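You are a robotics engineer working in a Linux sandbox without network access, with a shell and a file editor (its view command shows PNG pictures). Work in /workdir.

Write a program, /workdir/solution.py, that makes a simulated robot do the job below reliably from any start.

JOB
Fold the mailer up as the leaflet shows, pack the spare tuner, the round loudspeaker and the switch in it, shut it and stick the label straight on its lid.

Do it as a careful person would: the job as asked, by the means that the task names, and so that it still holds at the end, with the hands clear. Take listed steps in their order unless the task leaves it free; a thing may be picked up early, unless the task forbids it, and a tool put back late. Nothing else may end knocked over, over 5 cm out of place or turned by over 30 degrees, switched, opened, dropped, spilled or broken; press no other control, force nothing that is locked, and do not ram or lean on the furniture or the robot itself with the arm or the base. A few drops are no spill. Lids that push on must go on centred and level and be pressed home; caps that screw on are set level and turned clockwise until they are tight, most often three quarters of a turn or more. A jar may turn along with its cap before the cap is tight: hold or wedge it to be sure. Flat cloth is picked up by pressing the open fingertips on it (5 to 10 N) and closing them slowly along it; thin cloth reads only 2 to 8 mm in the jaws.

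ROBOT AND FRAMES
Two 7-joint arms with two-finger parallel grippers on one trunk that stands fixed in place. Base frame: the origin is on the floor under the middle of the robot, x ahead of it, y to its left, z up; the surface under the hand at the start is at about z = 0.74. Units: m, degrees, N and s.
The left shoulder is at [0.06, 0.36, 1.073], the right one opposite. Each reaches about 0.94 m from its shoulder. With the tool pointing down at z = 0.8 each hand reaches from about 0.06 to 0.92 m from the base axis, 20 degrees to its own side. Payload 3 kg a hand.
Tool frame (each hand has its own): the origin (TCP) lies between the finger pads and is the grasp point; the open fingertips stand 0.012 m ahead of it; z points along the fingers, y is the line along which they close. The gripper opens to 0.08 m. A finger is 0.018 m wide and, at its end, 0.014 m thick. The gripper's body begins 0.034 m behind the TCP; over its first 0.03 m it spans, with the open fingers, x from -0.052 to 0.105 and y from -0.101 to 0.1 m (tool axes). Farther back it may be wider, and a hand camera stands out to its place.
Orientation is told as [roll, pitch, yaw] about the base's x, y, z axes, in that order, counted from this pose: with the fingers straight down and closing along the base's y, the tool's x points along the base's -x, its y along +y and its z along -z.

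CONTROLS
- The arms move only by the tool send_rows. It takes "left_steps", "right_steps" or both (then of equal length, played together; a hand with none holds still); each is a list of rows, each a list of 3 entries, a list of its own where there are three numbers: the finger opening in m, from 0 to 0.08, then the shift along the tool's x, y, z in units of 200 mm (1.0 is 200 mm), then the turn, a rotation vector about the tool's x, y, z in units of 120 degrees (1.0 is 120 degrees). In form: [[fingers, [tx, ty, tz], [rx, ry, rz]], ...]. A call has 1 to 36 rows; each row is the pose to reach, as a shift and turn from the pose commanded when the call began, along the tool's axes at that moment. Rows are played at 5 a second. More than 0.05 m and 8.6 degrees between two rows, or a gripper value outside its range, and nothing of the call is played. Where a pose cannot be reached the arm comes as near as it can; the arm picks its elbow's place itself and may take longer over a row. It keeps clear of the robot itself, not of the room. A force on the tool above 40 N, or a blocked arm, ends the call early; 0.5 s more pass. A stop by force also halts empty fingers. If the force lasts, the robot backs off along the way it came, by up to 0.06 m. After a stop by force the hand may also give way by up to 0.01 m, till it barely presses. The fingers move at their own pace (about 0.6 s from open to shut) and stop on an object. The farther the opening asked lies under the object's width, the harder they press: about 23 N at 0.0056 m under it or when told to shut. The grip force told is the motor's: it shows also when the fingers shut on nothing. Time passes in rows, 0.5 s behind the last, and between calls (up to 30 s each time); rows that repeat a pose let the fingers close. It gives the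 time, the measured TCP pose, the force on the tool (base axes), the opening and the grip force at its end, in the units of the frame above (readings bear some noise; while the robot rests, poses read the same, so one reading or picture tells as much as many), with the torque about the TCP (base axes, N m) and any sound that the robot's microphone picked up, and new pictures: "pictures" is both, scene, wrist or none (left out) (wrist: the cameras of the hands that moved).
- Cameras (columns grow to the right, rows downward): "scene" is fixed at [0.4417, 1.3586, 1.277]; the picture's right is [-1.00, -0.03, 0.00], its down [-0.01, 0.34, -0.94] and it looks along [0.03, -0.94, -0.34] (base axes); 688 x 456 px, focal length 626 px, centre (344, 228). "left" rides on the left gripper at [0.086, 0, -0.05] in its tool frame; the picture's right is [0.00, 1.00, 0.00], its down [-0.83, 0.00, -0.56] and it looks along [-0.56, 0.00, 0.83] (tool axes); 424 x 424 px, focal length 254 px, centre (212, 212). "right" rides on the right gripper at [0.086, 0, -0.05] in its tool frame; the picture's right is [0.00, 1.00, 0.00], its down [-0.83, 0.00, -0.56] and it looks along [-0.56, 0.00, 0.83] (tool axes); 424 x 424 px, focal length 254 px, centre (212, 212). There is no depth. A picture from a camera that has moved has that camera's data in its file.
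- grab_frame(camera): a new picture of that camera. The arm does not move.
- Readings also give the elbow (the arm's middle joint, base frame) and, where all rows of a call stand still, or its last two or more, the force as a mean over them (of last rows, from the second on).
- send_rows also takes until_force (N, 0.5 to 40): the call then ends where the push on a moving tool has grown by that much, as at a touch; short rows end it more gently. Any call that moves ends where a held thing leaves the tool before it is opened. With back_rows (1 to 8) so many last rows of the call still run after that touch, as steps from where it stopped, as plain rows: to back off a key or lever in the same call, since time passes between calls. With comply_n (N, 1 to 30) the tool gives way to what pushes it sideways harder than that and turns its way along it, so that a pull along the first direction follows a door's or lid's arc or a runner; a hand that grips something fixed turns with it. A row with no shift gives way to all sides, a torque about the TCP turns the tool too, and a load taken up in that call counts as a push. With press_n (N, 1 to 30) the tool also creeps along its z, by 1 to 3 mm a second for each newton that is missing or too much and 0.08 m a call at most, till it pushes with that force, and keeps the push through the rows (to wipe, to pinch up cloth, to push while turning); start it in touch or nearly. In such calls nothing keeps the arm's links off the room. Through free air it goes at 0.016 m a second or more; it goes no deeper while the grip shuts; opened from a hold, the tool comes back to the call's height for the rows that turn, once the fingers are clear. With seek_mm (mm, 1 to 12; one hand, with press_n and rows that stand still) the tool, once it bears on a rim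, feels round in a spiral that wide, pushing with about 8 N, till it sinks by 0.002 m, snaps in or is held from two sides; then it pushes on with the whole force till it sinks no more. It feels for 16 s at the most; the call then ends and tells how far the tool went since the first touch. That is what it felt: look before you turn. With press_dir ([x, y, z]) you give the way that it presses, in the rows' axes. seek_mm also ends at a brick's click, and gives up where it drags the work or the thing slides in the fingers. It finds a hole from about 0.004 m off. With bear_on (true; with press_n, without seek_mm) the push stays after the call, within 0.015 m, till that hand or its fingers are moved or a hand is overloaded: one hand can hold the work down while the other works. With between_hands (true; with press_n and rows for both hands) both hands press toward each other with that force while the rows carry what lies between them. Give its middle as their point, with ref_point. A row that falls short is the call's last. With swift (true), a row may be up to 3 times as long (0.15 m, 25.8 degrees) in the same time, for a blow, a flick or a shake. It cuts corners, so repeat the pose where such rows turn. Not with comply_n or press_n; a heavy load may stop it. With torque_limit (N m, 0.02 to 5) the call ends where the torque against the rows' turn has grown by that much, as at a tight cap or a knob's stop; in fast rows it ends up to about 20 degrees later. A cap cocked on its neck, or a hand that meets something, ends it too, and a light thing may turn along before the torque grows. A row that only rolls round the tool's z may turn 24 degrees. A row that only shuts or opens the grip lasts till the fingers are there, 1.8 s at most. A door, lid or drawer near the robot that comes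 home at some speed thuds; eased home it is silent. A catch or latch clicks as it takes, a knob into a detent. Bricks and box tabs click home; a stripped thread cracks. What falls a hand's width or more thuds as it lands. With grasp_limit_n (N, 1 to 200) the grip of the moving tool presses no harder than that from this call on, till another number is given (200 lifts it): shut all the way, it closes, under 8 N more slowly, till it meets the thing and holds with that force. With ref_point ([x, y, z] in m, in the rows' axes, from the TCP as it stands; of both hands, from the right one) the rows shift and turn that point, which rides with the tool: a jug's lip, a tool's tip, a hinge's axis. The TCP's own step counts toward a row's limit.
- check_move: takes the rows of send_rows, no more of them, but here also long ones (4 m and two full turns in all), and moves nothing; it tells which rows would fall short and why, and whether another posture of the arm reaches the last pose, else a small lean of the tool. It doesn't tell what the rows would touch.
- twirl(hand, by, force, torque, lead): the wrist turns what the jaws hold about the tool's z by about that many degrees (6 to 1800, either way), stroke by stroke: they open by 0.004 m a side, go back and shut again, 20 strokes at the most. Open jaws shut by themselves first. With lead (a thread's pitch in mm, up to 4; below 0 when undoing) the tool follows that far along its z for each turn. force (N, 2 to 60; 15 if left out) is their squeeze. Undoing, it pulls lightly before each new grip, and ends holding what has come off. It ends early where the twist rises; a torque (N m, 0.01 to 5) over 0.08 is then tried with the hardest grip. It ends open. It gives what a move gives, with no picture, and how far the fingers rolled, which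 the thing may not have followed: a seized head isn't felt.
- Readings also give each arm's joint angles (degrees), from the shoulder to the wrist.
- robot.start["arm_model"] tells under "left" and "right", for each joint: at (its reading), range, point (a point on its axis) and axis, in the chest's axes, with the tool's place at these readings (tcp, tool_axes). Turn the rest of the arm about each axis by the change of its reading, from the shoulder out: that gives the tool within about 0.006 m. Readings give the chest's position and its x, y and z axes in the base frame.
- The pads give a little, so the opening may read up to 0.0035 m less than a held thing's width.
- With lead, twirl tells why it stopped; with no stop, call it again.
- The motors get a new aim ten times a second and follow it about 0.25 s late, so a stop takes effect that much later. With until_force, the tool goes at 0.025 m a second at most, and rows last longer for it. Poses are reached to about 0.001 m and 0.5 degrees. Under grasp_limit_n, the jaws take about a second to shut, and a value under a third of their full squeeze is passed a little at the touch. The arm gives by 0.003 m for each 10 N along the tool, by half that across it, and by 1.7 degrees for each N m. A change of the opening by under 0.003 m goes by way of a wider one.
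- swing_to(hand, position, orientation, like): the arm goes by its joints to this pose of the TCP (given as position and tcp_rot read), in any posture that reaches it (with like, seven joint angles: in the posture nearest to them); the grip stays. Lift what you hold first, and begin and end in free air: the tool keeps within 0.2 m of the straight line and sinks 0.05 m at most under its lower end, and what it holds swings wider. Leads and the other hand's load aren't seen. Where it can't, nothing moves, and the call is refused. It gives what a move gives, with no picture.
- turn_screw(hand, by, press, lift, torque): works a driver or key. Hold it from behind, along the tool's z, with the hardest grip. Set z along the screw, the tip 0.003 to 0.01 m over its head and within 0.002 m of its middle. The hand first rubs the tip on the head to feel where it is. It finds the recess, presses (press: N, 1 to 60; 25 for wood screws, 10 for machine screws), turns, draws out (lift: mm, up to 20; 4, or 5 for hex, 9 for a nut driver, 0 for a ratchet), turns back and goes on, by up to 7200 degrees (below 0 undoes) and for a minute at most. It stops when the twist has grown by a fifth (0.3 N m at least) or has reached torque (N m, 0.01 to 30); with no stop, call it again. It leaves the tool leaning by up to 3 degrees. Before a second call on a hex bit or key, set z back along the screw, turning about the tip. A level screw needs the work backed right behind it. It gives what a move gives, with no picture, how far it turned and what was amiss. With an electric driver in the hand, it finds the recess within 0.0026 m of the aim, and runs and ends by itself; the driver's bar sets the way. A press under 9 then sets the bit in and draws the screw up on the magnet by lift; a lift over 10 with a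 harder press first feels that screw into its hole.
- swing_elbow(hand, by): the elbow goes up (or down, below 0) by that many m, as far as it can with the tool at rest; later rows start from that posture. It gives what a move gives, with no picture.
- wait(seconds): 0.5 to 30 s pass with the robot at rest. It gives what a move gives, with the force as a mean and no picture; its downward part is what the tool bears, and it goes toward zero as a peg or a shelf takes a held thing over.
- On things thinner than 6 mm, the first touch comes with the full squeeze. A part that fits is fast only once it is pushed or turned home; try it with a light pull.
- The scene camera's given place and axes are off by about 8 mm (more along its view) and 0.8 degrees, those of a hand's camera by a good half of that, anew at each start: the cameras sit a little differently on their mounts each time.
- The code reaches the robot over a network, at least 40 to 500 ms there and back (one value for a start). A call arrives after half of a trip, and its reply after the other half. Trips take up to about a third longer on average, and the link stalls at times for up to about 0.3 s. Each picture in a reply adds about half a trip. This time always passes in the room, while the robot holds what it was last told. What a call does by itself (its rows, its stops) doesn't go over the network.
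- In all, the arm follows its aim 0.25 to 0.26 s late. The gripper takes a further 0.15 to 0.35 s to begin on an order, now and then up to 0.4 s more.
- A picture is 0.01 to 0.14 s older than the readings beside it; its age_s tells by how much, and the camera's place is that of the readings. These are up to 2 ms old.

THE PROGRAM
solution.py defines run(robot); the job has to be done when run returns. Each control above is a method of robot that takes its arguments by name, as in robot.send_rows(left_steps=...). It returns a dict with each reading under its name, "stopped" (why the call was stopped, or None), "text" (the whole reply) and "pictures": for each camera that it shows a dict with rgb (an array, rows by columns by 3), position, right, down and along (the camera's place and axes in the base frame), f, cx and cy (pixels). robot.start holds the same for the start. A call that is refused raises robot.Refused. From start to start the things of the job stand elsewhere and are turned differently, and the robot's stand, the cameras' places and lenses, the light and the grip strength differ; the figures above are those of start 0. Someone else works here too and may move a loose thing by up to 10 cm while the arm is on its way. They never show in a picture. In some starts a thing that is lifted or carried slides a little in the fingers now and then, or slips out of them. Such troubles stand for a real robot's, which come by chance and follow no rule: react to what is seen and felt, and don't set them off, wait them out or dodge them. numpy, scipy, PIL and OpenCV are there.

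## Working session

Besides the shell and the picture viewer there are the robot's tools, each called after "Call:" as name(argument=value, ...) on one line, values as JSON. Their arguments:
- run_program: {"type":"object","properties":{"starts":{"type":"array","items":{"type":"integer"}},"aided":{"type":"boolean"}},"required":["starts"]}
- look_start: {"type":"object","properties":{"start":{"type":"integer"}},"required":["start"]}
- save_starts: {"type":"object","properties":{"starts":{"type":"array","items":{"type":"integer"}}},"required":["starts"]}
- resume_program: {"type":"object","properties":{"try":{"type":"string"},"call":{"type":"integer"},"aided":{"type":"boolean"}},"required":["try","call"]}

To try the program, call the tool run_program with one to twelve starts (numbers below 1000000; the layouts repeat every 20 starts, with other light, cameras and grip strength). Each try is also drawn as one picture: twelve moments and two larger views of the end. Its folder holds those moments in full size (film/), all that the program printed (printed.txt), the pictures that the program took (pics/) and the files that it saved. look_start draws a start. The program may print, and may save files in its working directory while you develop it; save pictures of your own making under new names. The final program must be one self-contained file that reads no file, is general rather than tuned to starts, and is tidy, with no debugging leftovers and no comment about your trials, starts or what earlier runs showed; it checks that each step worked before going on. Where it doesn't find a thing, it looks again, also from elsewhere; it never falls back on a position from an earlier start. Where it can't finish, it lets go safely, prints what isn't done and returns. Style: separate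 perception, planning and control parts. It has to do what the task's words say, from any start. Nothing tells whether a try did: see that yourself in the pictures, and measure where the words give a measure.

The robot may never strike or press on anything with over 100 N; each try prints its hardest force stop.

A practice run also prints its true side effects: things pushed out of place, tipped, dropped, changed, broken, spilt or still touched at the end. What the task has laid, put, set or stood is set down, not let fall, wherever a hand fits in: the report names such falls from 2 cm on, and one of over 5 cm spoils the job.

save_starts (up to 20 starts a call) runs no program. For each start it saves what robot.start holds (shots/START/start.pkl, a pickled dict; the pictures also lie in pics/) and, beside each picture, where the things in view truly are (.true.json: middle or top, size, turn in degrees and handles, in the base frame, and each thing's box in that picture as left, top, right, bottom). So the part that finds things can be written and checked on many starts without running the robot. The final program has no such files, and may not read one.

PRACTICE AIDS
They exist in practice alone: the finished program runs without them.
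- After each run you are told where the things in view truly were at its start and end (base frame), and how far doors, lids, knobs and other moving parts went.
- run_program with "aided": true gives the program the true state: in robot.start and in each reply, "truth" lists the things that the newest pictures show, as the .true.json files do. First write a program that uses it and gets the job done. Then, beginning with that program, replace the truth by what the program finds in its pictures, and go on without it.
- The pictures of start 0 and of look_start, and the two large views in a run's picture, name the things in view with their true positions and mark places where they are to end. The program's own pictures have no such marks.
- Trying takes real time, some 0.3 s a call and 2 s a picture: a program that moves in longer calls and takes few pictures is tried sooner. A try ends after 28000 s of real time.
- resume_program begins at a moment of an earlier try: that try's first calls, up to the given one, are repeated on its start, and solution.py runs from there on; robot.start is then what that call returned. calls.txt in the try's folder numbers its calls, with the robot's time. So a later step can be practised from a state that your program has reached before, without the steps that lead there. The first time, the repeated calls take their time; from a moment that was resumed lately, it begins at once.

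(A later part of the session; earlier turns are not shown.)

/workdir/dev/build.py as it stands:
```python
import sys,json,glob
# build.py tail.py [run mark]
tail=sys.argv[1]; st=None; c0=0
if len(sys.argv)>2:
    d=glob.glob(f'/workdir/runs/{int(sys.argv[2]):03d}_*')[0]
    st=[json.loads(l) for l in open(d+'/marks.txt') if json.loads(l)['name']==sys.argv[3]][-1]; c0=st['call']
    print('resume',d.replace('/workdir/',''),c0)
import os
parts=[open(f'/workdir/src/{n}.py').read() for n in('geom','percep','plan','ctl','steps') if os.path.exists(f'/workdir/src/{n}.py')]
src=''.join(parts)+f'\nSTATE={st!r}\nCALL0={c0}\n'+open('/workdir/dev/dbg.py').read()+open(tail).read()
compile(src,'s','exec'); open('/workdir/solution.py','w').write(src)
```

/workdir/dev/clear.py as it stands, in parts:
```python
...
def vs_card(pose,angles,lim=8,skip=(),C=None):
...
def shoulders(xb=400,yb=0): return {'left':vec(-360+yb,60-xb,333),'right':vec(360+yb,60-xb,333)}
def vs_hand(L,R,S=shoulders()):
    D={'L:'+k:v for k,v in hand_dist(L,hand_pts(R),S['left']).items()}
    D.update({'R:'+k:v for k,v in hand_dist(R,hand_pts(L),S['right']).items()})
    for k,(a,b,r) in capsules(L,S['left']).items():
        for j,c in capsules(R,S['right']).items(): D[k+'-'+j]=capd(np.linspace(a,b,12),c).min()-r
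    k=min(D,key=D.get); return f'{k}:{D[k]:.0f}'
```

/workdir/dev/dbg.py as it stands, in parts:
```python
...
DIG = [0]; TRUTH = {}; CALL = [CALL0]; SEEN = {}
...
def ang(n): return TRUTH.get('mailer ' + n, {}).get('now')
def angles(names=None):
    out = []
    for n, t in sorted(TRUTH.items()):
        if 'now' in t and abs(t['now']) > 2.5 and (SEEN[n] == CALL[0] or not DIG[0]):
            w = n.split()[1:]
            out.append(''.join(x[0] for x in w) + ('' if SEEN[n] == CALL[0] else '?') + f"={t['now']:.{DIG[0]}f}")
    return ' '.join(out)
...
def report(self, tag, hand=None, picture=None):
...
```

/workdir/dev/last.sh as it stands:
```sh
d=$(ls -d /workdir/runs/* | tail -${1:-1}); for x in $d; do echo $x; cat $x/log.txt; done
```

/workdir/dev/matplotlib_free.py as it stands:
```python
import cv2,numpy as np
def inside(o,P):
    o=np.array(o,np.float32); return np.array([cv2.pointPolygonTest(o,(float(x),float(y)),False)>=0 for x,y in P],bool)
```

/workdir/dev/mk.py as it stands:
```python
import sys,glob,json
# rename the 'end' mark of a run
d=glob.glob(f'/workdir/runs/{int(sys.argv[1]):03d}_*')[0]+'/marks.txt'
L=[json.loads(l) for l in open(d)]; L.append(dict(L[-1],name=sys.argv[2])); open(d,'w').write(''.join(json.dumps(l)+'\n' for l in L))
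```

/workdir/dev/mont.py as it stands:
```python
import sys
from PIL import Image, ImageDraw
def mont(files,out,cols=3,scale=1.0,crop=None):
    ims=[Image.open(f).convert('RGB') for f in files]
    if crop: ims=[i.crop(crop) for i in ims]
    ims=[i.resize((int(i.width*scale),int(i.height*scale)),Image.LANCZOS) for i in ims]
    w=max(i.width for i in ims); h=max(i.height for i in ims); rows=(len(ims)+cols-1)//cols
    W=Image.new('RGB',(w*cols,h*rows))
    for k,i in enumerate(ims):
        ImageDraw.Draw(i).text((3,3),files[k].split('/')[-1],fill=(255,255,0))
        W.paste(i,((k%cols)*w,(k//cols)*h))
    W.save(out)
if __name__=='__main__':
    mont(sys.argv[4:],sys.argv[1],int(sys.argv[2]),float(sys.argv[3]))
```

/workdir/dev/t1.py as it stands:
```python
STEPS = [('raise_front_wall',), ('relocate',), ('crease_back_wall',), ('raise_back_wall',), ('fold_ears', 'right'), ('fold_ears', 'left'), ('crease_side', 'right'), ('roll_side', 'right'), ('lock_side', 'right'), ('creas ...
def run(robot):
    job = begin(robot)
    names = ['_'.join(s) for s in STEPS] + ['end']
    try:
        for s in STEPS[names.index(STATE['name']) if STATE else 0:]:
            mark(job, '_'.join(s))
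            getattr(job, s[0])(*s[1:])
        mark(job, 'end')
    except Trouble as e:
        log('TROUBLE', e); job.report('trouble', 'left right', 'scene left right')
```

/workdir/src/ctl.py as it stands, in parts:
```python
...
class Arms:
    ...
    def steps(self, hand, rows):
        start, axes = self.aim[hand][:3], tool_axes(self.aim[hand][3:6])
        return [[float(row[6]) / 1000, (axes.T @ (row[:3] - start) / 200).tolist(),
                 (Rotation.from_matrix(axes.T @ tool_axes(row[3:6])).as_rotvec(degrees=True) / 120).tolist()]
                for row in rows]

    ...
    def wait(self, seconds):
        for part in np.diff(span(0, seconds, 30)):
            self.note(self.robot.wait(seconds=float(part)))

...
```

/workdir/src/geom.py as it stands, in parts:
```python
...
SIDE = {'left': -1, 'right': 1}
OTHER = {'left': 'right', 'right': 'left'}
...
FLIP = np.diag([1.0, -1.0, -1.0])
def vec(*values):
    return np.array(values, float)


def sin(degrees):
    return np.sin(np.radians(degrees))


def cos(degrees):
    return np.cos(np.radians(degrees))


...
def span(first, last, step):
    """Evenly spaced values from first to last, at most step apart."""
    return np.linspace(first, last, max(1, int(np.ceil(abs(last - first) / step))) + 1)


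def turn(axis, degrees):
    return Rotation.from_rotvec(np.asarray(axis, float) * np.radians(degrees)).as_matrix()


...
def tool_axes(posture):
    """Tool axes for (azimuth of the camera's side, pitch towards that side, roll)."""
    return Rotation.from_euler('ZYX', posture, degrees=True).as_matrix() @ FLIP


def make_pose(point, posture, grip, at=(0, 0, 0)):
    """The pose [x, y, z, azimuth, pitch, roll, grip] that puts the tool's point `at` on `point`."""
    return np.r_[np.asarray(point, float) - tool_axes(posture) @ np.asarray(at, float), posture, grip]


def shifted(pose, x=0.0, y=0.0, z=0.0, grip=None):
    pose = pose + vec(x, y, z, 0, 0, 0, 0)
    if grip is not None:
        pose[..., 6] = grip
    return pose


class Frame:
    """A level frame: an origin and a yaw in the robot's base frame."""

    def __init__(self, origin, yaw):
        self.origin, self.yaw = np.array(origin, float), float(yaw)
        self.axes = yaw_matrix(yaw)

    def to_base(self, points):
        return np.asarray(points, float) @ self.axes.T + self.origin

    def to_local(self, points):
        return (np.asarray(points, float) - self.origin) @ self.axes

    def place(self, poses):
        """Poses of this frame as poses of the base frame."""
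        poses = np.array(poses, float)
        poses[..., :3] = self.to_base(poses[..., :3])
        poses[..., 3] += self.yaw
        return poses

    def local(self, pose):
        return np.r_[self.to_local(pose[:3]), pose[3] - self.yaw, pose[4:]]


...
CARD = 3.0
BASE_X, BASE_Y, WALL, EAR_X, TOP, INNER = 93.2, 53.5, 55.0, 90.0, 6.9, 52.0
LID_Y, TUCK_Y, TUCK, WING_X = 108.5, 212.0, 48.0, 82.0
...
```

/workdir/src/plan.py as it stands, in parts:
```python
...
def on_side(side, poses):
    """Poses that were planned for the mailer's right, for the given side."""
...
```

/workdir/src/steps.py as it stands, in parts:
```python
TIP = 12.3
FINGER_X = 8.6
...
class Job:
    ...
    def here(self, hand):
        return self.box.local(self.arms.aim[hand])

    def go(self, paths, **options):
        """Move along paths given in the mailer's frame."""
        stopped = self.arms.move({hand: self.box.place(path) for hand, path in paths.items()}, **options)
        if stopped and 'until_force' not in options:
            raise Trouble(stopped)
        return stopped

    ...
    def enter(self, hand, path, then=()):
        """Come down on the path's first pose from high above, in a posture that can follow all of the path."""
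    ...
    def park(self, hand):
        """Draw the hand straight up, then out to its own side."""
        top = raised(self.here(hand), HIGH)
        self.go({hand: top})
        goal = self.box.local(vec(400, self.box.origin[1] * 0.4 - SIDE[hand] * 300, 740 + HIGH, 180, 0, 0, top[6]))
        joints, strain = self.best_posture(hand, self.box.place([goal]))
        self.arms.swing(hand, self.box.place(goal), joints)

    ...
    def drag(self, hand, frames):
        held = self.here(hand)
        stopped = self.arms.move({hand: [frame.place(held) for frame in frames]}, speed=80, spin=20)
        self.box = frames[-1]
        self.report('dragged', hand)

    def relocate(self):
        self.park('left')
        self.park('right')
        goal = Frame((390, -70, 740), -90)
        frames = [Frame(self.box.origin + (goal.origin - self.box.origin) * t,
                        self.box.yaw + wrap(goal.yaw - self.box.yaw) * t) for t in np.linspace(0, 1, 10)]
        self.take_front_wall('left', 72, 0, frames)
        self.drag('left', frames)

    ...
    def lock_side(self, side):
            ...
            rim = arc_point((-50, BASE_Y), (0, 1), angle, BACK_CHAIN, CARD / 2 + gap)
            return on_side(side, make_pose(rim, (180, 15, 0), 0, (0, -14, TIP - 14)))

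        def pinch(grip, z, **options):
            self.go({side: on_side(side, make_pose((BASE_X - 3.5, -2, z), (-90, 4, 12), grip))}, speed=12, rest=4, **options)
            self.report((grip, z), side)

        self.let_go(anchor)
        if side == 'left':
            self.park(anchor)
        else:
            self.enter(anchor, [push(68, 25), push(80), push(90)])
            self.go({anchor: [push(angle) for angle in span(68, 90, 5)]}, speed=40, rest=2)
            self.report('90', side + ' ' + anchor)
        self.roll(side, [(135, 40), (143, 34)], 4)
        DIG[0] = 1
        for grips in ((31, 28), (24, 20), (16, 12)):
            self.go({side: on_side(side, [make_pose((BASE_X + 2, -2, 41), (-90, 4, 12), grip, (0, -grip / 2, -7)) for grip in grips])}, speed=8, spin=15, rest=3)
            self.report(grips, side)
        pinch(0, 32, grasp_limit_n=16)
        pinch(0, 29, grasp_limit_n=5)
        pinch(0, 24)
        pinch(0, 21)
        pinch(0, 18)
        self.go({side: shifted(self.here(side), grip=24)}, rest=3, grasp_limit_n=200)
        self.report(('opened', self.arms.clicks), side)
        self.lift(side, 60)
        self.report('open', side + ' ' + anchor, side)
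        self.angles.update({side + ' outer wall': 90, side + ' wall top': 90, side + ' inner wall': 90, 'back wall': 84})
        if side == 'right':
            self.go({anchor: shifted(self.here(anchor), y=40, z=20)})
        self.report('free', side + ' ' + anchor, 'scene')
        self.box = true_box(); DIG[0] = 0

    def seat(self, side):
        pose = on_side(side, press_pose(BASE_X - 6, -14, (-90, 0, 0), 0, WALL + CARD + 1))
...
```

View /workdir/view/m.png

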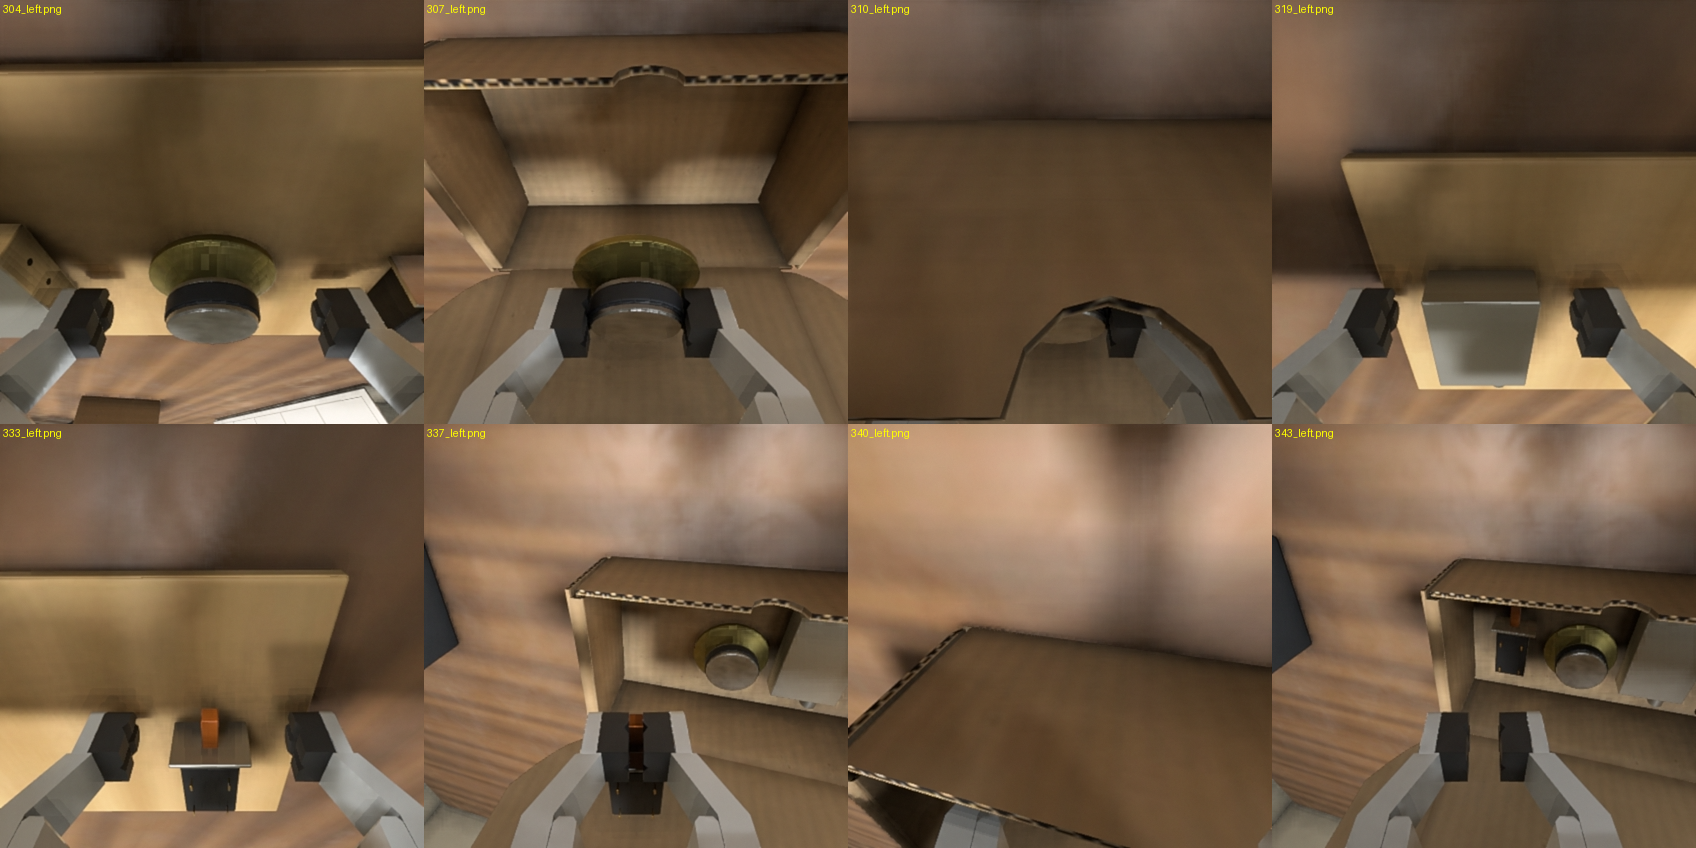

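```bash
cd /workdir; cat >> src/plan.py <<'E'


def lid_point(lid, along, outside=0.0, x=0.0, tuck=None):
    """A point of the lid, which leans forward by `lid`; with the tuck flap's angle, a point of that flap."""
    point, angle = vec(x, BASE_Y + 1.5, CARD / 2 + WALL), lid
    if tuck is not None:
        point, angle = lid_point(lid, TUCK_Y - LID_Y, x=x), lid + tuck
    return point + along * vec(0, -sin(angle), cos(angle)) + outside * vec(0, cos(angle), sin(angle))


def wing_pose(angle, gap=0.0):
    """A corner of one fingertip stands behind the right wing, the wing being at this angle."""
    hinge = lid_point(np.interp(angle, (0, 20, 60, 100, 160), (0, 5, 4, 0, -6)), 52, x=WING_X)
    along, outside = vec(cos(angle), -sin(angle), 0), vec(sin(angle), cos(angle), 0)
    radius = np.interp(angle, (0, 45), (31, 36))
    posture = (np.interp(angle, (0, 30, 160), (-5, -15, -85)), 40, 0)
    return make_pose(hinge + radius * along + (gap + CARD / 2) * outside, posture, 80, (-FINGER_X, 54, TIP))


def fork_pose(angle, grip):
    """The jaws stand loosely round the right end of the tuck flap, and lean forward by this angle."""
    return make_pose(lid_point(0, 8, x=55, tuck=angle), (0, 0, angle), grip, (0, 0, TIP))
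E
cat >> src/steps.py <<'E'

    def take_side_wall(self, hand, frames=()):
        pose = on_side(hand, make_pose((BASE_X - 3.5, -28, 42), (-90, 28, 0), 34))
        self.enter(hand, [shifted(pose, z=35), pose], [frame.place(pose) for frame in frames])
        self.go({hand: pose}, speed=80)
        self.go({hand: shifted(pose, grip=0)}, rest=3)
        self.report('gripped', hand)
        if frames:
            self.drag(hand, frames)
        self.go({hand: shifted(self.here(hand), z=-2)}, speed=10)

    def crease_tuck(self):
        self.park('left')
        self.take_side_wall('right')
        path = on_side('left', [fork_pose(angle, 6) for angle in span(0, 80, 8)])
        self.enter('left', [shifted(path[0], z=55, grip=40), *path])
        self.go({'left': shifted(path[0], grip=40)}, speed=80)
        self.go({'left': path[0]}, rest=3)
        self.report('fork', 'left right', 'scene')
        self.go({'left': path[:6]}, rest=2)
        self.report('40', 'left right', 'scene')
        self.go({'left': path[5:]}, rest=2)
        self.report('80', 'left right', 'scene')
        back = on_side('left', fork_pose(36, 30))
        self.go({'left': path[:3:-1]})
        self.go({'left': back}, rest=2)
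        self.go({'left': shifted(back, y=-35, z=48)})
        self.report('out', 'left right', 'scene')
        self.angles['tuck flap'] = 40

    def fold_wing(self, side):
        anchor = OTHER[side]
        if side == 'right':
            self.park(side)
            self.take_side_wall(anchor, [Frame((505, -5, 740), -90)])

        def at(angle, gap=0.0):
            return on_side(side, wing_pose(angle, gap))

        self.enter(side, [shifted(at(0, 14), x=SIDE[side] * 20), *[at(angle) for angle in span(0, 160, 20)]])
        self.go({side: at(0, 14)}, speed=80)
        for a, b in ((0, 45), (45, 90), (90, 130), (130, 160)):
            self.go({side: [at(angle) for angle in span(a, b, 8)]}, speed=70, rest=2)
            self.report(b, side + ' ' + anchor, 'scene' if b in (90, 160) else None)
        self.arms.wait(8)
        self.go({side: [at(angle, 2) for angle in span(160, 80, 10)] + [at(80, 30)]}, speed=70)
        self.report('back', side, side)
        self.angles[side + ' lid wing'] = 95
        self.go({anchor: shifted(self.here(anchor), grip=30)}, rest=2)
        self.go({anchor: shifted(self.here(anchor), y=-25, z=50)})
        self.report('wing', None, 'scene')
E
python - <<'E'
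s=open('/workdir/dev/t1.py').read()
s=s.replace("('pack', 'switch')]","('pack', 'switch'), ('crease_tuck',), ('fold_wing', 'left'), ('fold_wing', 'right')]")
open('/workdir/dev/t1.py','w').write(s)
E
python dev/mk.py 41 crease_tuck; python dev/build.py dev/t1.py 41 crease_tuck; python dev/dry.py 16
```

```text
resume runs/041_start16 293
== crease_tuck
   posture right [-12. -28.  38. 160.  15.  18.  12.] strain 6.1 [2.6 1.6 0.  0.  0.  0.7 0.4 0.8]
   posture left [-15.  48.  74.  93. -47.  76. -23.] strain 1.3 [0.  0.  0.9 0.  0.1 0.1 0.2 0. ]
crease_tuck:self.go({'left': path[0]}, rest=3) {'l tuck flap/f': -6}
crease_tuck:self.go({'left': path[:6]}, rest=2) {'l tuck flap/f': -6, 'hands R:palm2': 24}
crease_tuck:self.go({'left': path[5:]}, rest=2) {'hands R:palm2': 10, 'hands L:palm2': 18, 'hands L:palm3': 10}
crease_tuck:self.go({'left': path[:3:-1]}) {'hands R:palm2': 10, 'hands L:palm3': 10, 'hands L:palm2': 18}
crease_tuck:self.go({'left': back}, rest=2) {'hands R:palm2': 25, 'l tuck flap/f': -2}
== fold_wing_left
   posture left [-47.  74.  89. 112. -56.  47. -30.] strain 4.4 [0.6 0.1 0.1 0.  2.7 0.  0.2 0.7]
fold_wing:self.go({side: [at(angle) for angle in span(a, b,  {'hands R:palm2': 24}
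fold_wing:self.go({side: [at(angle) for angle in span(a, b,  {'hands R:palm2': 18, 'hands L:palm2': 13}
fold_wing:self.go({side: [at(angle, 2) for angle in span(160 {'hands R:palm2': 17, 'hands L:palm2': 13}
== fold_wing_right
   posture left [-36.  52.  97. 126. -84.  74.  96.] strain 2.2 [1.7 0.  0.  0.  0.3 0.  0.2 0. ]
   posture right [  65.   16.  -57.  118.   64.   62. -112.] strain 7.7 [4.7 0.  0.2 0.  0.  2.6 0.1 0. ]
fold_wing:self.go({side: [at(angle) for angle in span(a, b,  {'hands L:palm2': 24}
fold_wing:self.go({side: [at(angle) for angle in span(a, b,  {'hands L:palm2': 18, 'hands R:palm2': 13}
   JOINT LIMIT fold_wing right [[  84.   38.  -47.  121.  162.   -1. -117.]]
fold_wing:self.go({side: [at(angle, 2) for angle in span(160 {'hands L:palm2': 17, 'hands R:palm2': 13}
   JOINT LIMIT fold_wing right [[  84.   38.  -48.  121.  162.   -1. -117.]]
== end
```

```bash
cd /workdir; cat > /tmp/w.py <<'E'
import sys; sys.path.insert(0,'/workdir/dev')
from clear import *
G={}; exec(open('/workdir/src/geom.py').read()+open('/workdir/src/plan.py').read()+open('/workdir/src/ctl.py').read()+open('/workdir/src/steps.py').read(),G); globals().update({k:v for k,v in G.items() if k not in globals()})
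BOX={'front wall':90,'back wall':88.5}
for s in SIDE: BOX.update({s+' '+p:90 for p in('front ear','back ear','outer wall','wall top','inner wall')})
def wp(angle,p0,p1,r1,az1,h,gap=0):
    lid=np.interp(angle, (0, 20, 60, 100, 160), (0, 5, 4, 0, -6))
    hinge = lid_point(lid, h, x=WING_X)
    along, outside = vec(cos(angle), -sin(angle), 0), vec(sin(angle), cos(angle), 0)
    radius = np.interp(angle, (0, 45), (31, 36))
    posture = (np.interp(angle, (0, 30, 160), (-5, -15, az1)), np.interp(angle,(0,160),(p0,p1)), np.interp(angle,(0,160),(0,r1)))
    return make_pose(hinge + radius * along + (gap + CARD / 2) * outside, posture, 80, (-FINGER_X, 54, TIP)),lid
if __name__=='__main__':
  for prm in ((40,40,0,-85,52),(35,28,10,-85,56),(30,25,10,-85,60),(30,25,14,-90,60)):
    print(prm)
    for a in (0,30,60,90,125,160):
        p,lid=wp(a,*prm); A=dict(BOX,lid=lid+1.5); A['right lid wing']=a; A['tuck flap']=40; A['left lid wing']=95
        print('  ',a,p[:3],vs_card(p,A,10),[vs_hand(on_side('left',make_pose((BASE_X-3.5,-28,42),(-90,pt,0),9)),p,shoulders(505,-5)) for pt in(18,28)] if a>120 else '')
E
python /tmp/w.py
```

```text
(40, 40, 0, -85, 52)
   0 [132.1 109.  112.4] ['right lid wing/f+1:-1'] 
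   30 [140.5  83.2 112.2] ['right lid wing/f+0:0'] 
   60 [141.6  59.7 112.3] ['right lid wing/f+0:1'] 
   90 [133.   44.1 112.4] ['right lid wing/f+0:0'] 
   125 [117.8  35.5 112.3] ['right lid wing/f+0:1'] ['R:palm:23', 'R:palm:27']
   160 [103.7  37.  112.1] ['tuck flap/xbox:7', 'right lid wing/f+0:1'] ['R:palm2:5', 'R:palm2:20']
(35, 28, 10, -85, 56)
   0 [131.8 109.1 117.6] ['right lid wing/f+1:-2'] 
   30 [140.8  82.4 119.2] ['right lid wing/f+1:0'] 
   60 [142.2  58.  121.1] ['right lid wing/f+0:0'] 
   90 [133.2  41.6 123.1] ['right lid wing/f+0:1'] 
   125 [116.9  32.4 125.2] ['tuck flap/xbox:8', 'right lid wing/f+0:1'] ['R:palm:17', 'L:palm2:23']
   160 [101.1  34.  127.1] ['tuck flap/xbox:-4', 'right lid wing/f+0:1'] ['R:palm2:21', 'L:palm2:38']
(30, 25, 10, -85, 60)
   0 [131.3 109.1 122.9] ['right lid wing/f+1:-3'] 
   30 [140.2  82.2 124.4] ['right lid wing/f+1:-1'] 
   60 [141.6  58.  126.2] ['right lid wing/f+0:0'] 
   90 [132.7  42.1 128.2] ['right lid wing/f+0:1'] 
   125 [116.6  33.3 130.2] ['tuck flap/xbox:8', 'right lid wing/f+0:0'] ['R:palm:17', 'L:palm2:26']
   160 [101.   35.2 132. ] ['tuck flap/xbox:-3', 'right lid wing/f+0:0'] ['L:palm2:27', 'L:palm2:44']
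(30, 25, 14, -90, 60)
   0 [131.3 109.1 122.9] ['right lid wing/f+1:-3'] 
   30 [140.5  81.9 125. ] ['right lid wing/f+1:-1'] 
   60 [142.7  56.5 127.5] ['right lid wing/f+0:0'] 
   90 [133.7  38.9 130. ] ['right lid wing/f+0:1'] 
   125 [116.2  28.3 132.7] ['tuck flap/xbox:6', 'right lid wing/f+0:0'] ['R:palm:12', 'L:palm2:20']
   160 [ 98.1  29.2 135.2] ['tuck flap/xbox:-6', 'right lid wing/f+0:0'] ['R:palm2:29', 'R:palm2:46']
```

```bash
cd /workdir; python - <<'E'
import re
s=open('src/geom.py').read()
s=s.replace('''class Frame:
''','''def swung(pose, pivot, axis, degrees):
    """The pose, turned about an axis through the pivot."""
    rotation = turn(axis, degrees)
    posture = Rotation.from_matrix(rotation @ tool_axes(pose[3:6]) @ FLIP).as_euler('ZYX', degrees=True)
    return np.r_[pivot + rotation @ (pose[:3] - pivot), posture, pose[6]]


class Frame:
''')
open('src/geom.py','w').write(s)
s=open('src/plan.py').read()
s=s.replace("(0, 5, 4, 0, -6)), 52, x=WING_X)","(0, 5, 4, 0, -6)), 58, x=WING_X)")
s=s.replace("posture = (np.interp(angle, (0, 30, 160), (-5, -15, -85)), 40, 0)","posture = [np.interp(angle, (0, 30, 160), values) for values in ((-5, -15, -85), (32, 31, 26), (0, 1, 8))]")
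s=s.replace("    return make_pose(lid_point(0, 8, x=55, tuck=angle), (0, 0, angle), grip, (0, 0, TIP))","""    crease = lid_point(0, 0, x=50, tuck=0)
    return swung(make_pose(crease + (0, 0, 10), (0, 12, 0), grip, (0, 0, TIP)), crease, (1, 0, 0), angle)""")
open('src/plan.py','w').write(s)
s=open('src/steps.py').read()
s=s.replace("(-90, 28, 0), 34))","(-90, 22, 0), 34))")
a=s.index("    def crease_tuck"); b=s.index("    def fold_wing")
s=s[:a]+s[b:]
s=s.replace("""        if side == 'right':
            self.park(side)
            self.take_side_wall(anchor, [Frame((505, -5, 740), -90)])
""","""        self.park(side)
        self.take_side_wall(anchor, [Frame((505, -5 if side == 'right' else -70, 740), -90)])
""")
s=s.replace("""        self.go({anchor: shifted(self.here(anchor), grip=30)}, rest=2)
        self.go({anchor: shifted(self.here(anchor), y=-25, z=50)})
        self.report('wing', None, 'scene')
""","""        if side == 'left':
            self.leave_side_wall(anchor)
        self.report('wing', None, 'scene')

    def leave_side_wall(self, hand):
        self.go({hand: shifted(self.here(hand), grip=30)}, rest=2)
        self.go({hand: shifted(self.here(hand), y=-20, z=50)})

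    def crease_tuck(self):
        path = [fork_pose(angle, 6) for angle in span(0, 80, 8)]
        self.go({'right': shifted(self.here('right'), x=30)})
        self.enter('right', [shifted(path[0], z=55, grip=40), *path])
        self.go({'right': shifted(path[0], grip=40)}, speed=80)
        self.go({'right': path[0]}, rest=3)
        self.report('fork', 'left right', 'scene')
        self.go({'right': path[:6]}, rest=2)
        self.report('40', 'left right', 'scene')
        self.go({'right': path[5:]}, rest=2)
        self.report('80', 'left right', 'scene')
        back = fork_pose(36, 30)
        self.go({'right': path[:3:-1]})
        self.go({'right': back}, rest=2)
        self.go({'right': shifted(back, y=-35, z=48)})
        self.report('out', 'left right', 'scene')
        self.angles['tuck flap'] = 40
        self.leave_side_wall('left')
""")
open('src/steps.py','w').write(s)
s=open('/workdir/dev/t1.py').read()
s=s.replace("('crease_tuck',), ('fold_wing', 'left'), ('fold_wing', 'right')]","('fold_wing', 'left'), ('fold_wing', 'right'), ('crease_tuck',)]")
open('/workdir/dev/t1.py','w').write(s)
E
python dev/mk.py 41 fold_wing_left; python dev/build.py dev/t1.py 41 fold_wing_left; python dev/dry.py 16
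```

```text
resume runs/041_start16 293
== fold_wing_left
   posture right [ 66. -31. -47. 153. -51.  38.  58.] strain 2.9 [0.8 0.8 0.  0.2 0.  0.8 0.1 0. ]
   posture left [-52.  60.  86. 114. -44.  48. -37.] strain 1.7 [0.  0.5 0.2 0.  0.4 0.  0.2 0.4]
fold_wing:self.go({side: [at(angle) for angle in span(a, b,  {'hands R:palm2': 24, 'hands L:palm': 18}
fold_wing:self.go({side: [at(angle) for angle in span(a, b,  {'hands L:palm': 18, 'hands R:palm2': 18}
fold_wing:self.go({side: [at(angle, 2) for angle in span(160 {'hands R:palm2': 18, 'hands L:palm': 17}
== fold_wing_right
   posture left [-47.  52. 101. 131. -77.  72.  90.] strain 1.0 [0.5 0.  0.  0.  0.2 0.  0.3 0. ]
   posture right [-61.  41.  82. 120. -15.  41. -61.] strain 5.5 [0.1 0.4 0.2 1.  0.1 2.8 0.2 0.8]
fold_wing:self.go({side: [at(angle) for angle in span(a, b,  {'hands L:palm2': 24, 'hands R:palm': 18}
fold_wing:self.go({side: [at(angle) for angle in span(a, b,  {'hands R:palm': 18, 'hands L:palm2': 18}
fold_wing:self.go({side: [at(angle, 2) for angle in span(160 {'hands L:palm2': 18, 'hands R:palm': 17}
== crease_tuck
   posture right [-46.  31.  82. 119. -27.  52. -42.] strain 2.6 [0.6 0.3 0.6 0.  0.  0.  0.2 0.8]
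crease_tuck:self.go({'right': path[0]}, rest=3) {'r tuck flap/f': -6}
crease_tuck:self.go({'right': path[:6]}, rest=2) {'r tuck flap/f': -6, 'hands L:palm2': 29}
crease_tuck:self.go({'right': path[5:]}, rest=2) {'hands L:palm2': 20, 'hands R:xbox': 18}
crease_tuck:self.go({'right': path[:3:-1]}) {'hands R:xbox': 18, 'hands L:palm2': 20}
crease_tuck:self.go({'right': back}, rest=2) {'r tuck flap/f': -2}
== end
```

Call:
resume_program(try="runs/041_start16", call=293, aided=true)

```text
start 16: the program ran to its end; ended at 801 s after 65 calls; force stops 0; side effects: none; picture: runs/042_start16/film.png
truly, at the start (base frame, m): mailer middle [0.436, -0.097, 0.741], turned -15.0 degrees; spare tuner middle [0.423, 0.311, 0.753], turned -158.0 degrees; mailer inside top [0.437, -0.093, 0.743], turned -15.0 degrees; round loudspeaker middle [0.495, 0.346, 0.757], turned 112.0 degrees; switch middle [0.569, 0.377, 0.755], turned 112.0 degrees; label middle [0.436, -0.42, 0.815], turned -99.0 degrees; mailer right outer wall middle [0.553, -0.127, 0.741], turned to -0.0 degrees (shut 90.0, open 0.0); mailer right wall top middle [0.583, -0.135, 0.741], turned to 0.0 degrees (shut 90.0, open 0.0); mailer right front ear middle [0.525, -0.203, 0.741], turned to -0.0 degrees (shut 90.0, open 0.0); mailer right inner wall middle [0.612, -0.143, 0.741], turned to 0.0 degrees (shut 90.0, open 0.0); mailer right back ear middle [0.566, -0.048, 0.741], turned to 0.0 degrees (shut 90.0, open 0.0); mailer front wall middle [0.415, -0.175, 0.741], turned to 0.0 degrees (shut 90.0, open 0.0); mailer back wall middle [0.456, -0.018, 0.741], turned to -0.0 degrees (shut 90.0, open 0.0); order board middle [0.495, 0.346, 0.743], turned 112.0 degrees; mailer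 right lid wing middle [0.575, 0.033, 0.741], turned to 0.0 degrees (shut 90.0, open 0.0); mailer tuck flap middle [0.496, 0.132, 0.741], turned to -0.0 degrees (shut 90.0, open 0.0)
truly, at the end (base frame, m): mailer middle [0.507, -0.005, 0.741], turned -90.0 degrees; spare tuner middle [0.509, 0.039, 0.75], turned -90.0 degrees; mailer inside top [0.511, -0.005, 0.743], turned -90.0 degrees; round loudspeaker middle [0.515, -0.01, 0.754], turned -180.0 degrees; switch middle [0.507, -0.06, 0.752], turned 180.0 degrees; mailer left wall top middle [0.506, 0.085, 0.797], turned to 89.5 degrees (shut 90.0, open 0.0); mailer left front ear middle [0.476, 0.085, 0.768], turned to 89.5 degrees (shut 90.0, open 0.0); mailer tuck flap middle [0.546, -0.005, 0.921], turned to 31.4 degrees (shut 90.0, open 0.0); mailer left inner wall middle [0.506, 0.081, 0.77], turned to 89.9 degrees (shut 90.0, open 0.0); mailer left outer wall middle [0.506, 0.088, 0.769], turned to 89.5 degrees (shut 90.0, open 0.0); mailer left lid wing middle [0.539, 0.074, 0.849], turned to 98.1 degrees (shut 90.0, open 0.0); mailer left back ear middle [0.536, 0.085, 0.767], turned to 89.5 degrees (shut 90.0, open 0.0); mailer front wall middle [0.453, -0.005, 0.769], turned to 89.7 degrees (shut 90.0, open 0.0); mailer right lid wing middle [0.539, -0.086, 0.849], turned to 93.7 degrees (shut 90.0, open 0.0); mailer lid middle [0.559, -0.005, 0.848], turned to 0.2 degrees (shut 90.0, open 0.0); mailer back wall middle [0.56, -0.005, 0.769], turned to 90.3 degrees (shut 90.0, open 0.0)
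truly, parts that move: mailer right outer wall turns from 90 (shut) to 0 (open) degrees: -0 at the start, -0 to 90.4 on the way, 89.5 at the end; mailer right wall top turns from 90 (shut) to 0 (open) degrees: 0 at the start, 0 to 88.2 on the way, 86 at the end; mailer right front ear turns from 90 (shut) to 0 (open) degrees: -0 at the start, -0 to -0 on the way, -0 at the end; mailer right inner wall turns from 90 (shut) to 0 (open) degrees: 0 at the start, 0 to 98.8 on the way, 93.2 at the end; mailer right back ear turns from 90 (shut) to 0 (open) degrees: 0 at the start, 0 to 89.5 on the way, 89.5 at the end; mailer front wall turns from 90 (shut) to 0 (open) degrees: 0 at the start, 0 to 89.8 on the way, 89.7 at the end; mailer back wall turns from 90 (shut) to 0 (open) degrees: -0 at the start, -0 to 90.8 on the way, 90.3 at the end; mailer right lid wing turns from 90 (shut) to 0 (open) degrees: 0 at the start, 0 to 158.8 on the way, 93.7 at the end
```

```bash
cd /workdir; sed -i 's/^def angles(names=None):/HIDE = []\ndef angles(names=None):/; s/        if .now. in t and abs/        if not any(h in n for h in HIDE) and "now" in t and abs/' dev/dbg.py; sh dev/last.sh | sed -E 's/ [lr](be|fe|iw|ow|wt)\??=[-0-9.]+//g'; ls runs/042*/pics/*.png
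```

```text
/workdir/runs/042_start16
== fold_wing_left call 293
   posture right [ 66. -31. -47. 153. -51.  38.  58.] strain 2.9 [0.8 0.8 0.  0.2 0.  0.8 0.1 0. ]
[300] gripped r:[ 90.4 -28.   41.6] F[-0.1 -0.2  0.1] g9.3 | d(0.4,-1.1,0.4) z-0 t0 bw=88 fw=90
[301] dragged r:[ 89.6 -27.6  41.7] F[-0.5  0.7  0.2] g9.3 | d(-0.7,-0.1,0.0) z0 t0 bw=88 fw=90
   posture left [-52.  60.  86. 114. -44.  48. -37.] strain 1.7 [0.  0.5 0.2 0.  0.4 0.  0.2 0.4]
[307] 45 l:[-142.    69.4  121.8] F[-1.9  0.9  0.4] g79.7 r:[ 89.6 -27.8  41.3] F[ 1.3 -1.3  7.3] g9.3 | d(-1.0,-1.1,0.7) z0 t0 bw=91 fw=90 llw=36
[309] 90 l:[-133.7   43.1  125.3] F[-2.2  0.9 -0.1] g79.6 r:[ 90.1 -27.7  41.3] F[ 2.2 -1.6  8. ] g9.3 | d(-0.0,-0.6,0.3) z0 t0 bw=91 fw=90 llw=87
[310] 130 l:[-115.    33.2  127. ] F[-2.1  0.1  0.1] g79.6 r:[ 90.1 -27.4  41.2] F[ 2.2 -0.2  7.6] g9.2 | d(0.2,0.1,-0.0) z0 t0 bw?=91 fw=90 llw=136
[312] 160 l:[-101.6   35.   127.8] F[-1.7 -0.6 -0. ] g79.6 r:[ 90.  -27.3  41.3] F[ 2.  -0.2  7.3] g9.3 | d(0.1,0.6,-0.3) z-0 t0 bw?=91 fw=90 llw=166 l=-4
[315] back l:[-166.4   52.   124.9] F[-0.2  0.3  0.3] g80.0 | d(-1.0,0.5,-0.3) z-0 t0 bw=91 fw=90 llw=98 l?=-4
[318] wing | d(-1.0,0.4,-0.3) z-0 t0 bw?=91 fw=90 llw=98
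== fold_wing_right call 318
   posture left [-46.  52. 101. 131. -77.  72.  90.] strain 1.0 [0.5 0.  0.  0.  0.2 0.  0.3 0. ]
[325] gripped l:[-91.2 -28.7  41.8] F[-0.2 -0.2 -0.1] g9.6 | d(-1.0,0.8,0.0) z0 t0 bw=91 fw=90 llw=98
[326] dragged l:[-90.6 -28.   42.4] F[-0.  -0.9 -0.3] g9.6 | d(-0.1,1.4,0.2) z0 t0 bw=91 fw=90 llw=98
   posture right [-61.  41.  82. 120. -15.  41. -61.] strain 5.5 [0.1 0.4 0.2 1.  0.1 2.8 0.2 0.8]
[332] 45 r:[142.7  70.  122.6] F[1.4 1.4 0.4] g79.3 l:[-90.1 -28.3  41.3] F[-1.1 -0.4  6. ] g9.6 | d(0.4,0.1,-0.6) z0 t0 bw=91 fw=90 llw=99 rlw=39
[334] 90 r:[133.3  42.7 124.4] F[2.  0.4 0. ] g79.3 l:[-90.3 -28.3  41.3] F[-0.7  0.1  6.1] g9.6 | d(-0.0,1.1,-0.0) z-0 t0 bw=91 fw=90 llw=98 rlw=89
[335] 130 r:[114.3  32.6 127. ] F[2.1 0.  0.3] g79.3 l:[-90.3 -28.3  41.3] F[-0.5 -0.   6.1] g9.6 | d(-0.1,1.6,0.3) z0 t0 bw?=91 fw=90 llw=98 rlw=133
[337] 160 r:[103.   34.6 128.2] F[ 1.  -1.1 -0.1] g79.6 l:[-90.1 -28.1  41.3] F[-0.6  0.6  5.7] g9.6 | d(-0.2,2.1,0.6) z-0 t0 bw?=91 fw=90 llw=98 l=-5 rlw=159
[340] back r:[166.7  52.2 125.2] F[ 0.6  0.1 -0.3] g79.9 | d(-0.3,1.7,0.3) z-0 t0 bw=90 fw=90 llw=98 l?=-5 rlw=94
[341] wing | d(-0.1,1.7,0.3) z-0 t0 bw=90 fw=90 llw=98 l?=-5 rlw=94
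== crease_tuck call 341
   posture right [-46.  31.  82. 119. -27.  52. -42.] strain 2.6 [0.6 0.3 0.6 0.  0.  0.  0.2 0.8]
[348] fork l:[-90.  -28.4  41.2] F[-0.7 -0.   6.1] g9.6 r:[ 51.8  54.3 183.6] F[-0.2 -0.  -0.1] g5.8 | d(-0.0,1.3,0.0) z-0 t0 bw=90 fw=90 llw=98 rlw=94
[350] 40 l:[-89.9 -28.3  41.2] F[0.1 0.6 5.7] g9.6 r:[ 52.2  40.8 179.1] F[-0.6 -2.2  4.2] g8.3 | d(0.2,2.0,0.4) z-0 t0 bw=90 fw=90 llw=98 l=3 rlw=94 tf=20
  # 351 stopped in row 13 (right hand): the held thing left the tool; the commanded pose is now the measured one
[352] 80 l:[-89.9 -28.2  41.2] F[-0.1  0.6  5.9] g9.6 r:[ 52.4  32.5 164.1] F[-0.5 -1.   5.5] g8.4 | d(0.3,2.2,0.6) z0 t0 bw=90 fw=90 llw=98 l=5 rlw=94 tf=63
[356] out l:[-89.9 -28.3  41.2] F[-1.1 -0.4  1.2] g9.6 r:[ 53.5   6.9 225.6] F[ 0.6 -0.4  0.1] g30.2 | d(0.1,1.6,0.2) z0 t0 bw=90 fw=90 llw=98 rlw=94 tf=31
== end call 358
runs/042_start16/pics/346_left.png
runs/042_start16/pics/362_scene.png
runs/042_start16/pics/365_scene.png
runs/042_start16/pics/368_left.png
runs/042_start16/pics/371_scene.png
runs/042_start16/pics/387_scene.png
runs/042_start16/pics/390_scene.png
runs/042_start16/pics/393_right.png
runs/042_start16/pics/394_scene.png
runs/042_start16/pics/401_scene.png
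runs/042_start16/pics/403_scene.png
runs/042_start16/pics/405_scene.png
runs/042_start16/pics/409_scene.png
```

```bash
cd /workdir; P=runs/042_start16/pics; python dev/mont.py view/m.png 3 0.9 $P/390_scene.png $P/405_scene.png $P/409_scene.png $P/346_left.png $P/368_left.png $P/393_right.png
```

```text
(no output)
```

View /workdir/view/m.png

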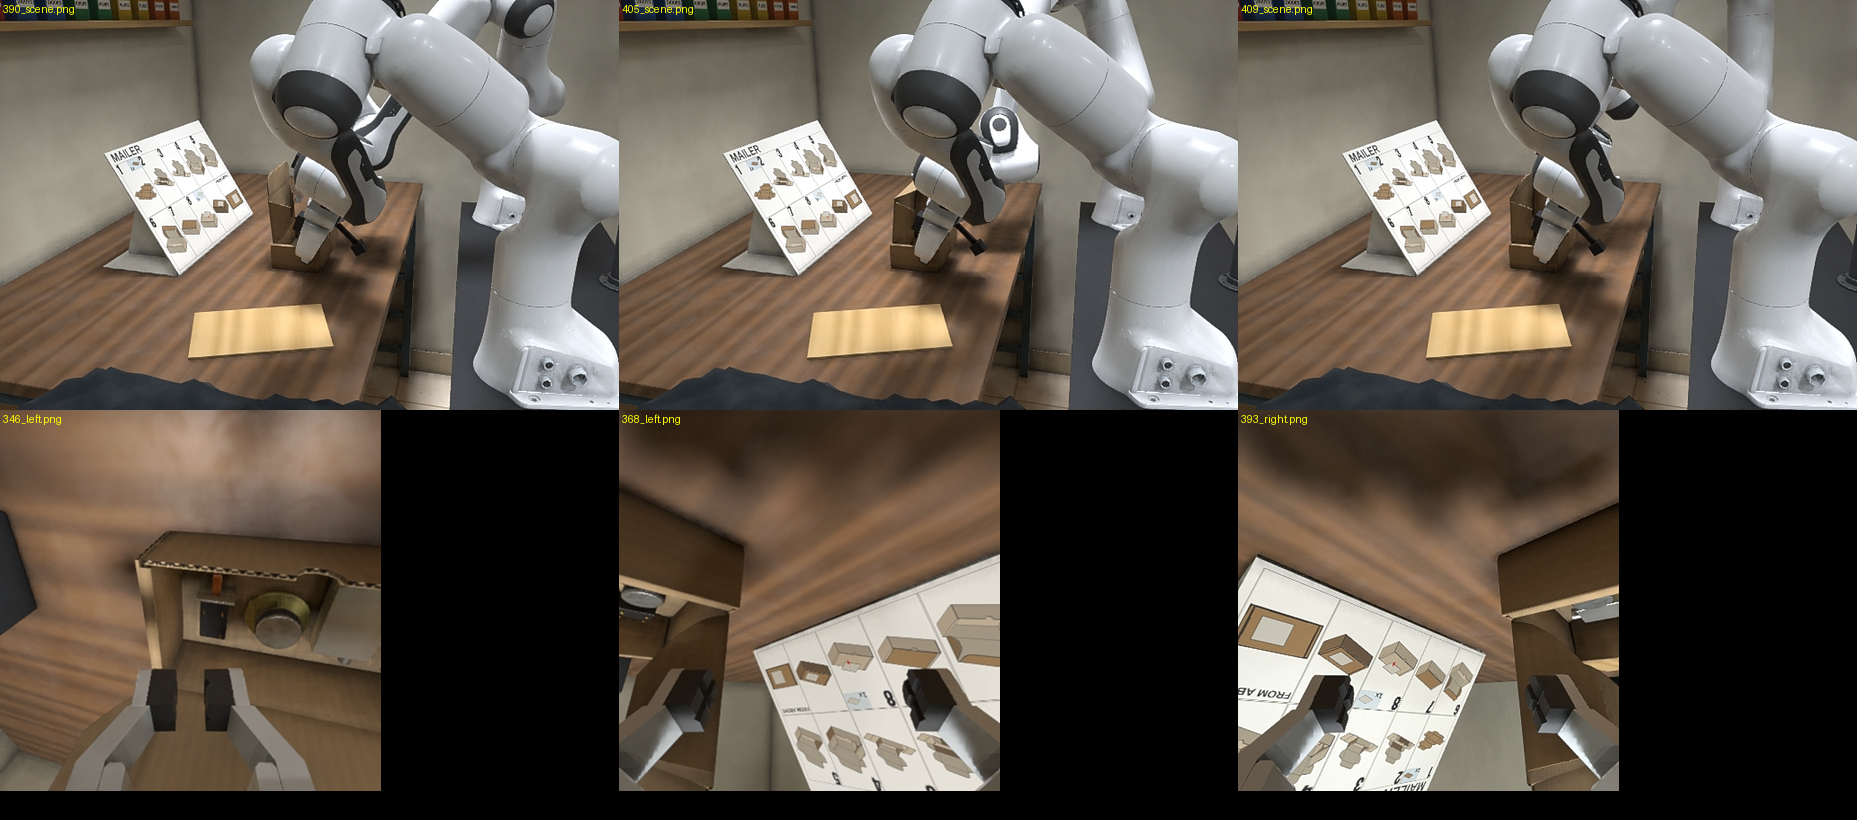

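```bash
cd /workdir; python - <<'E'
s=open('src/plan.py').read()
s=s.replace("vec(x, BASE_Y + 1.5, CARD / 2 + WALL), lid","vec(x, BASE_Y, CARD / 2 + WALL), lid")
s+='''

def tuck_pose(lid, tuck, gap=0.0):
    """The fingertips bear on the tuck flap: first with their ends on its rim, then with their edges on its face."""
    angle = lid + tuck
    pitch = np.interp(angle, (105, 165), (15, 30))
    radius = np.interp(angle, (105, 106, 165), (TUCK, TUCK - FINGER_X, 31))
    at = (-FINGER_X if angle > 105.5 else 0, 0, TIP + gap)
    return make_pose(lid_point(lid, radius, CARD / 2, 28, tuck), (-90, pitch, 0), 40, at)


def lid_pose(lid, gap=0.0):
    """The fingertips bear on the middle of the lid from behind."""
    posture = (90, np.interp(lid, (60, 90), (20, 0)), 0)
    return make_pose(lid_point(lid, 52, CARD / 2 + gap, -28), posture, 40, (-FINGER_X, 0, TIP))
'''
open('src/plan.py','w').write(s)
s=open('src/steps.py').read()
s+='''
    def shut(self):
        alone = [(0, 34), (1, 45), (3, 60), (5, 70), (8, 80), (14, 85), (20, 88), (28, 90), (36, 92)]
        both = [(36, 92), (44, 100), (50, 110), (56, 111), (62, 111), (68, 109)]
        self.park('left')
        self.enter('right', [tuck_pose(*alone[0], 10), *[tuck_pose(*stage) for stage in alone + both]])
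        for part in (alone[:3], alone[3:6], alone[6:]):
            self.go({'right': [tuck_pose(*stage) for stage in part]}, speed=50, rest=2)
            self.report(part[-1], 'right', 'scene')
        self.enter('left', [lid_pose(36, 8), lid_pose(60), lid_pose(90)])
        for part in (both[:3], both[3:5], both[5:]):
            self.go({'right': [tuck_pose(*stage) for stage in part], 'left': [lid_pose(lid) for lid, _ in part]}, speed=40, rest=2)
            self.report(part[-1], 'right left', 'scene')
        self.go({'right': shifted(self.here('right'), y=-12, z=6), 'left': lid_pose(72)}, speed=30, rest=2)
        self.report(72, 'right left', 'scene')
        self.go({'right': shifted(self.here('right'), y=-30, z=40), 'left': lid_pose(76)}, speed=60)
        DIG[0] = 1
        for lid in (84, 90, 94):
            self.go({'left': lid_pose(lid)}, speed=20, rest=2)
            self.report(lid, 'left', 'scene')
        self.arms.wait(10)
        self.go({'left': shifted(self.here('left'), z=60)}, speed=30, rest=2)
        self.report('free', 'left', 'scene right')
        self.arms.wait(20)
        self.report('later', 'left', 'scene')
'''
open('src/steps.py','w').write(s)
s=open('/workdir/dev/t1.py').read()
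s=s.replace("('crease_tuck',)]","('crease_tuck',), ('shut',)]")
open('/workdir/dev/t1.py','w').write(s)
s=open('dev/dbg.py').read().replace("HIDE = []","HIDE = ['ear', 'outer', 'inner', 'top']"); open('dev/dbg.py','w').write(s)
E
python dev/mk.py 42 shut; python dev/build.py dev/t1.py 42 shut; python dev/dry.py 16
```

```text
resume runs/042_start16 358
== shut
shut:self.park('left') {'hands L:palm2': 6, 'hands R:xbox': 1, 'hands R:wrist': 22}
   posture right [ 64.   2. -28. 127. -13.  40.  46.] strain 2.9 [0.  0.1 0.  0.  0.  2.5 0.1 0. ]
   posture left [   9.   22.   26.   96.    2.   81. -146.] strain 9.9 [0.  0.  9.6 0.  0.  0.1 0.1 0.1]
shut:self.enter('left', [lid_pose(36, 8), lid_pose(60), {'l tuck flap/f': -8, 'l tuck flap/palm': -14, 'l lid/palm': -9, 'l left lid wing/palm': -11, 'l lid/f': 4, 'l tuck flap/palm3': -15}
shut:self.go({'right': [tuck_pose(*stage) for stage in  {'hands L:xbox': 26, 'l lid/palm': -5, 'l tuck flap/palm3': -29, 'l left lid wing/palm': -14, 'l lid/palm2': -7, 'l right lid wing/palm': 4, 'l lid/palm3': -12}
shut:self.go({'right': [tuck_pose(*stage) for stage in  {'hands L:xbox': 26, 'l lid/palm3': -12, 'l tuck flap/palm3': -32, 'l left lid wing/palm': -14, 'l right lid wing/palm': 4, 'l right lid wing/palm2': 3}
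shut:self.go({'right': [tuck_pose(*stage) for stage in  {'hands L:xbox': 25, 'l lid/strut2': -9, 'l tuck flap/palm3': -26, 'l left lid wing/palm': -14, 'l right lid wing/palm2': 3, 'hands R:xbox': 24}
shut:self.go({'right': shifted(self.here('right'), y=-1 {'hands R:xbox': 25, 'l lid/strut2': -9, 'l tuck flap/wrist': -25, 'l left lid wing/palm': -14, 'l right lid wing/palm2': 2, 'hands L:xbox': 26}
shut:self.go({'right': shifted(self.here('right'), y=-3 {'l lid/strut2': -9, 'l tuck flap/wrist': -26, 'l left lid wing/palm': -14, 'l right lid wing/palm2': 2}
shut:self.go({'left': lid_pose(lid)}, speed=20, rest=2) {'l lid/strut': -9, 'l tuck flap/wrist': -24, 'l left lid wing/palm': -14, 'l right lid wing/palm2': 2}
shut:self.go({'left': lid_pose(lid)}, speed=20, rest=2) {'l lid/strut': -9, 'l tuck flap/wrist': -17, 'l left lid wing/palm2': -12, 'l right lid wing/palm2': 2}
shut:self.go({'left': lid_pose(lid)}, speed=20, rest=2) {'l lid/strut': -9, 'l tuck flap/wrist': -13, 'l left lid wing/palm2': -12, 'l right lid wing/palm2': 2}
shut:self.go({'left': shifted(self.here('left'), z=60)} {'l lid/strut': -9, 'l tuck flap/wrist': -12, 'l left lid wing/palm2': -10, 'l right lid wing/palm2': 2, 'l left lid wing/palm': -8, 'l tuck flap/strut': -9, 'l right lid wing/palm': 4, 'l tuck flap/strut2': -9}
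== end
```

```bash
cd /workdir; python - <<'E'
s=open('src/steps.py').read()
s=s.replace("""        self.park('left')
        self.enter('right', [tuck_pose""","""        self.park('right')
        self.park('left')
        self.enter('right', [tuck_pose""")
s=s.replace("""        self.enter('left', [lid_pose(36, 8)""","""        self.angles.update({'back wall': 90, 'lid': 36, 'tuck flap': 92})
        self.enter('left', [lid_pose(36, 8)""")
s=s.replace("""        for part in (both[:3], both[3:5], both[5:]):
""","""        self.angles.update({'lid': 90, 'tuck flap': 90})
        for part in (both[:3], both[3:5], both[5:]):
""")
open('src/steps.py','w').write(s)
E
python dev/build.py dev/t1.py 42 shut; python dev/dry.py 16
```

```text
resume runs/042_start16 358
== shut
   posture right [ 64.   2. -28. 127. -13.  40.  46.] strain 2.9 [0.  0.1 0.  0.  0.  2.5 0.1 0. ]
   posture left [   9.   22.   26.   96.    2.   81. -146.] strain 9.9 [0.  0.  9.6 0.  0.  0.1 0.1 0.1]
shut:self.go({'right': [tuck_pose(*stage) for stage in  {'hands L:xbox': 26}
shut:self.go({'right': [tuck_pose(*stage) for stage in  {'hands L:xbox': 26}
shut:self.go({'right': [tuck_pose(*stage) for stage in  {'hands L:xbox': 25, 'hands R:xbox': 24}
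shut:self.go({'right': shifted(self.here('right'), y=-1 {'hands R:xbox': 25, 'hands L:xbox': 26}
== end
```

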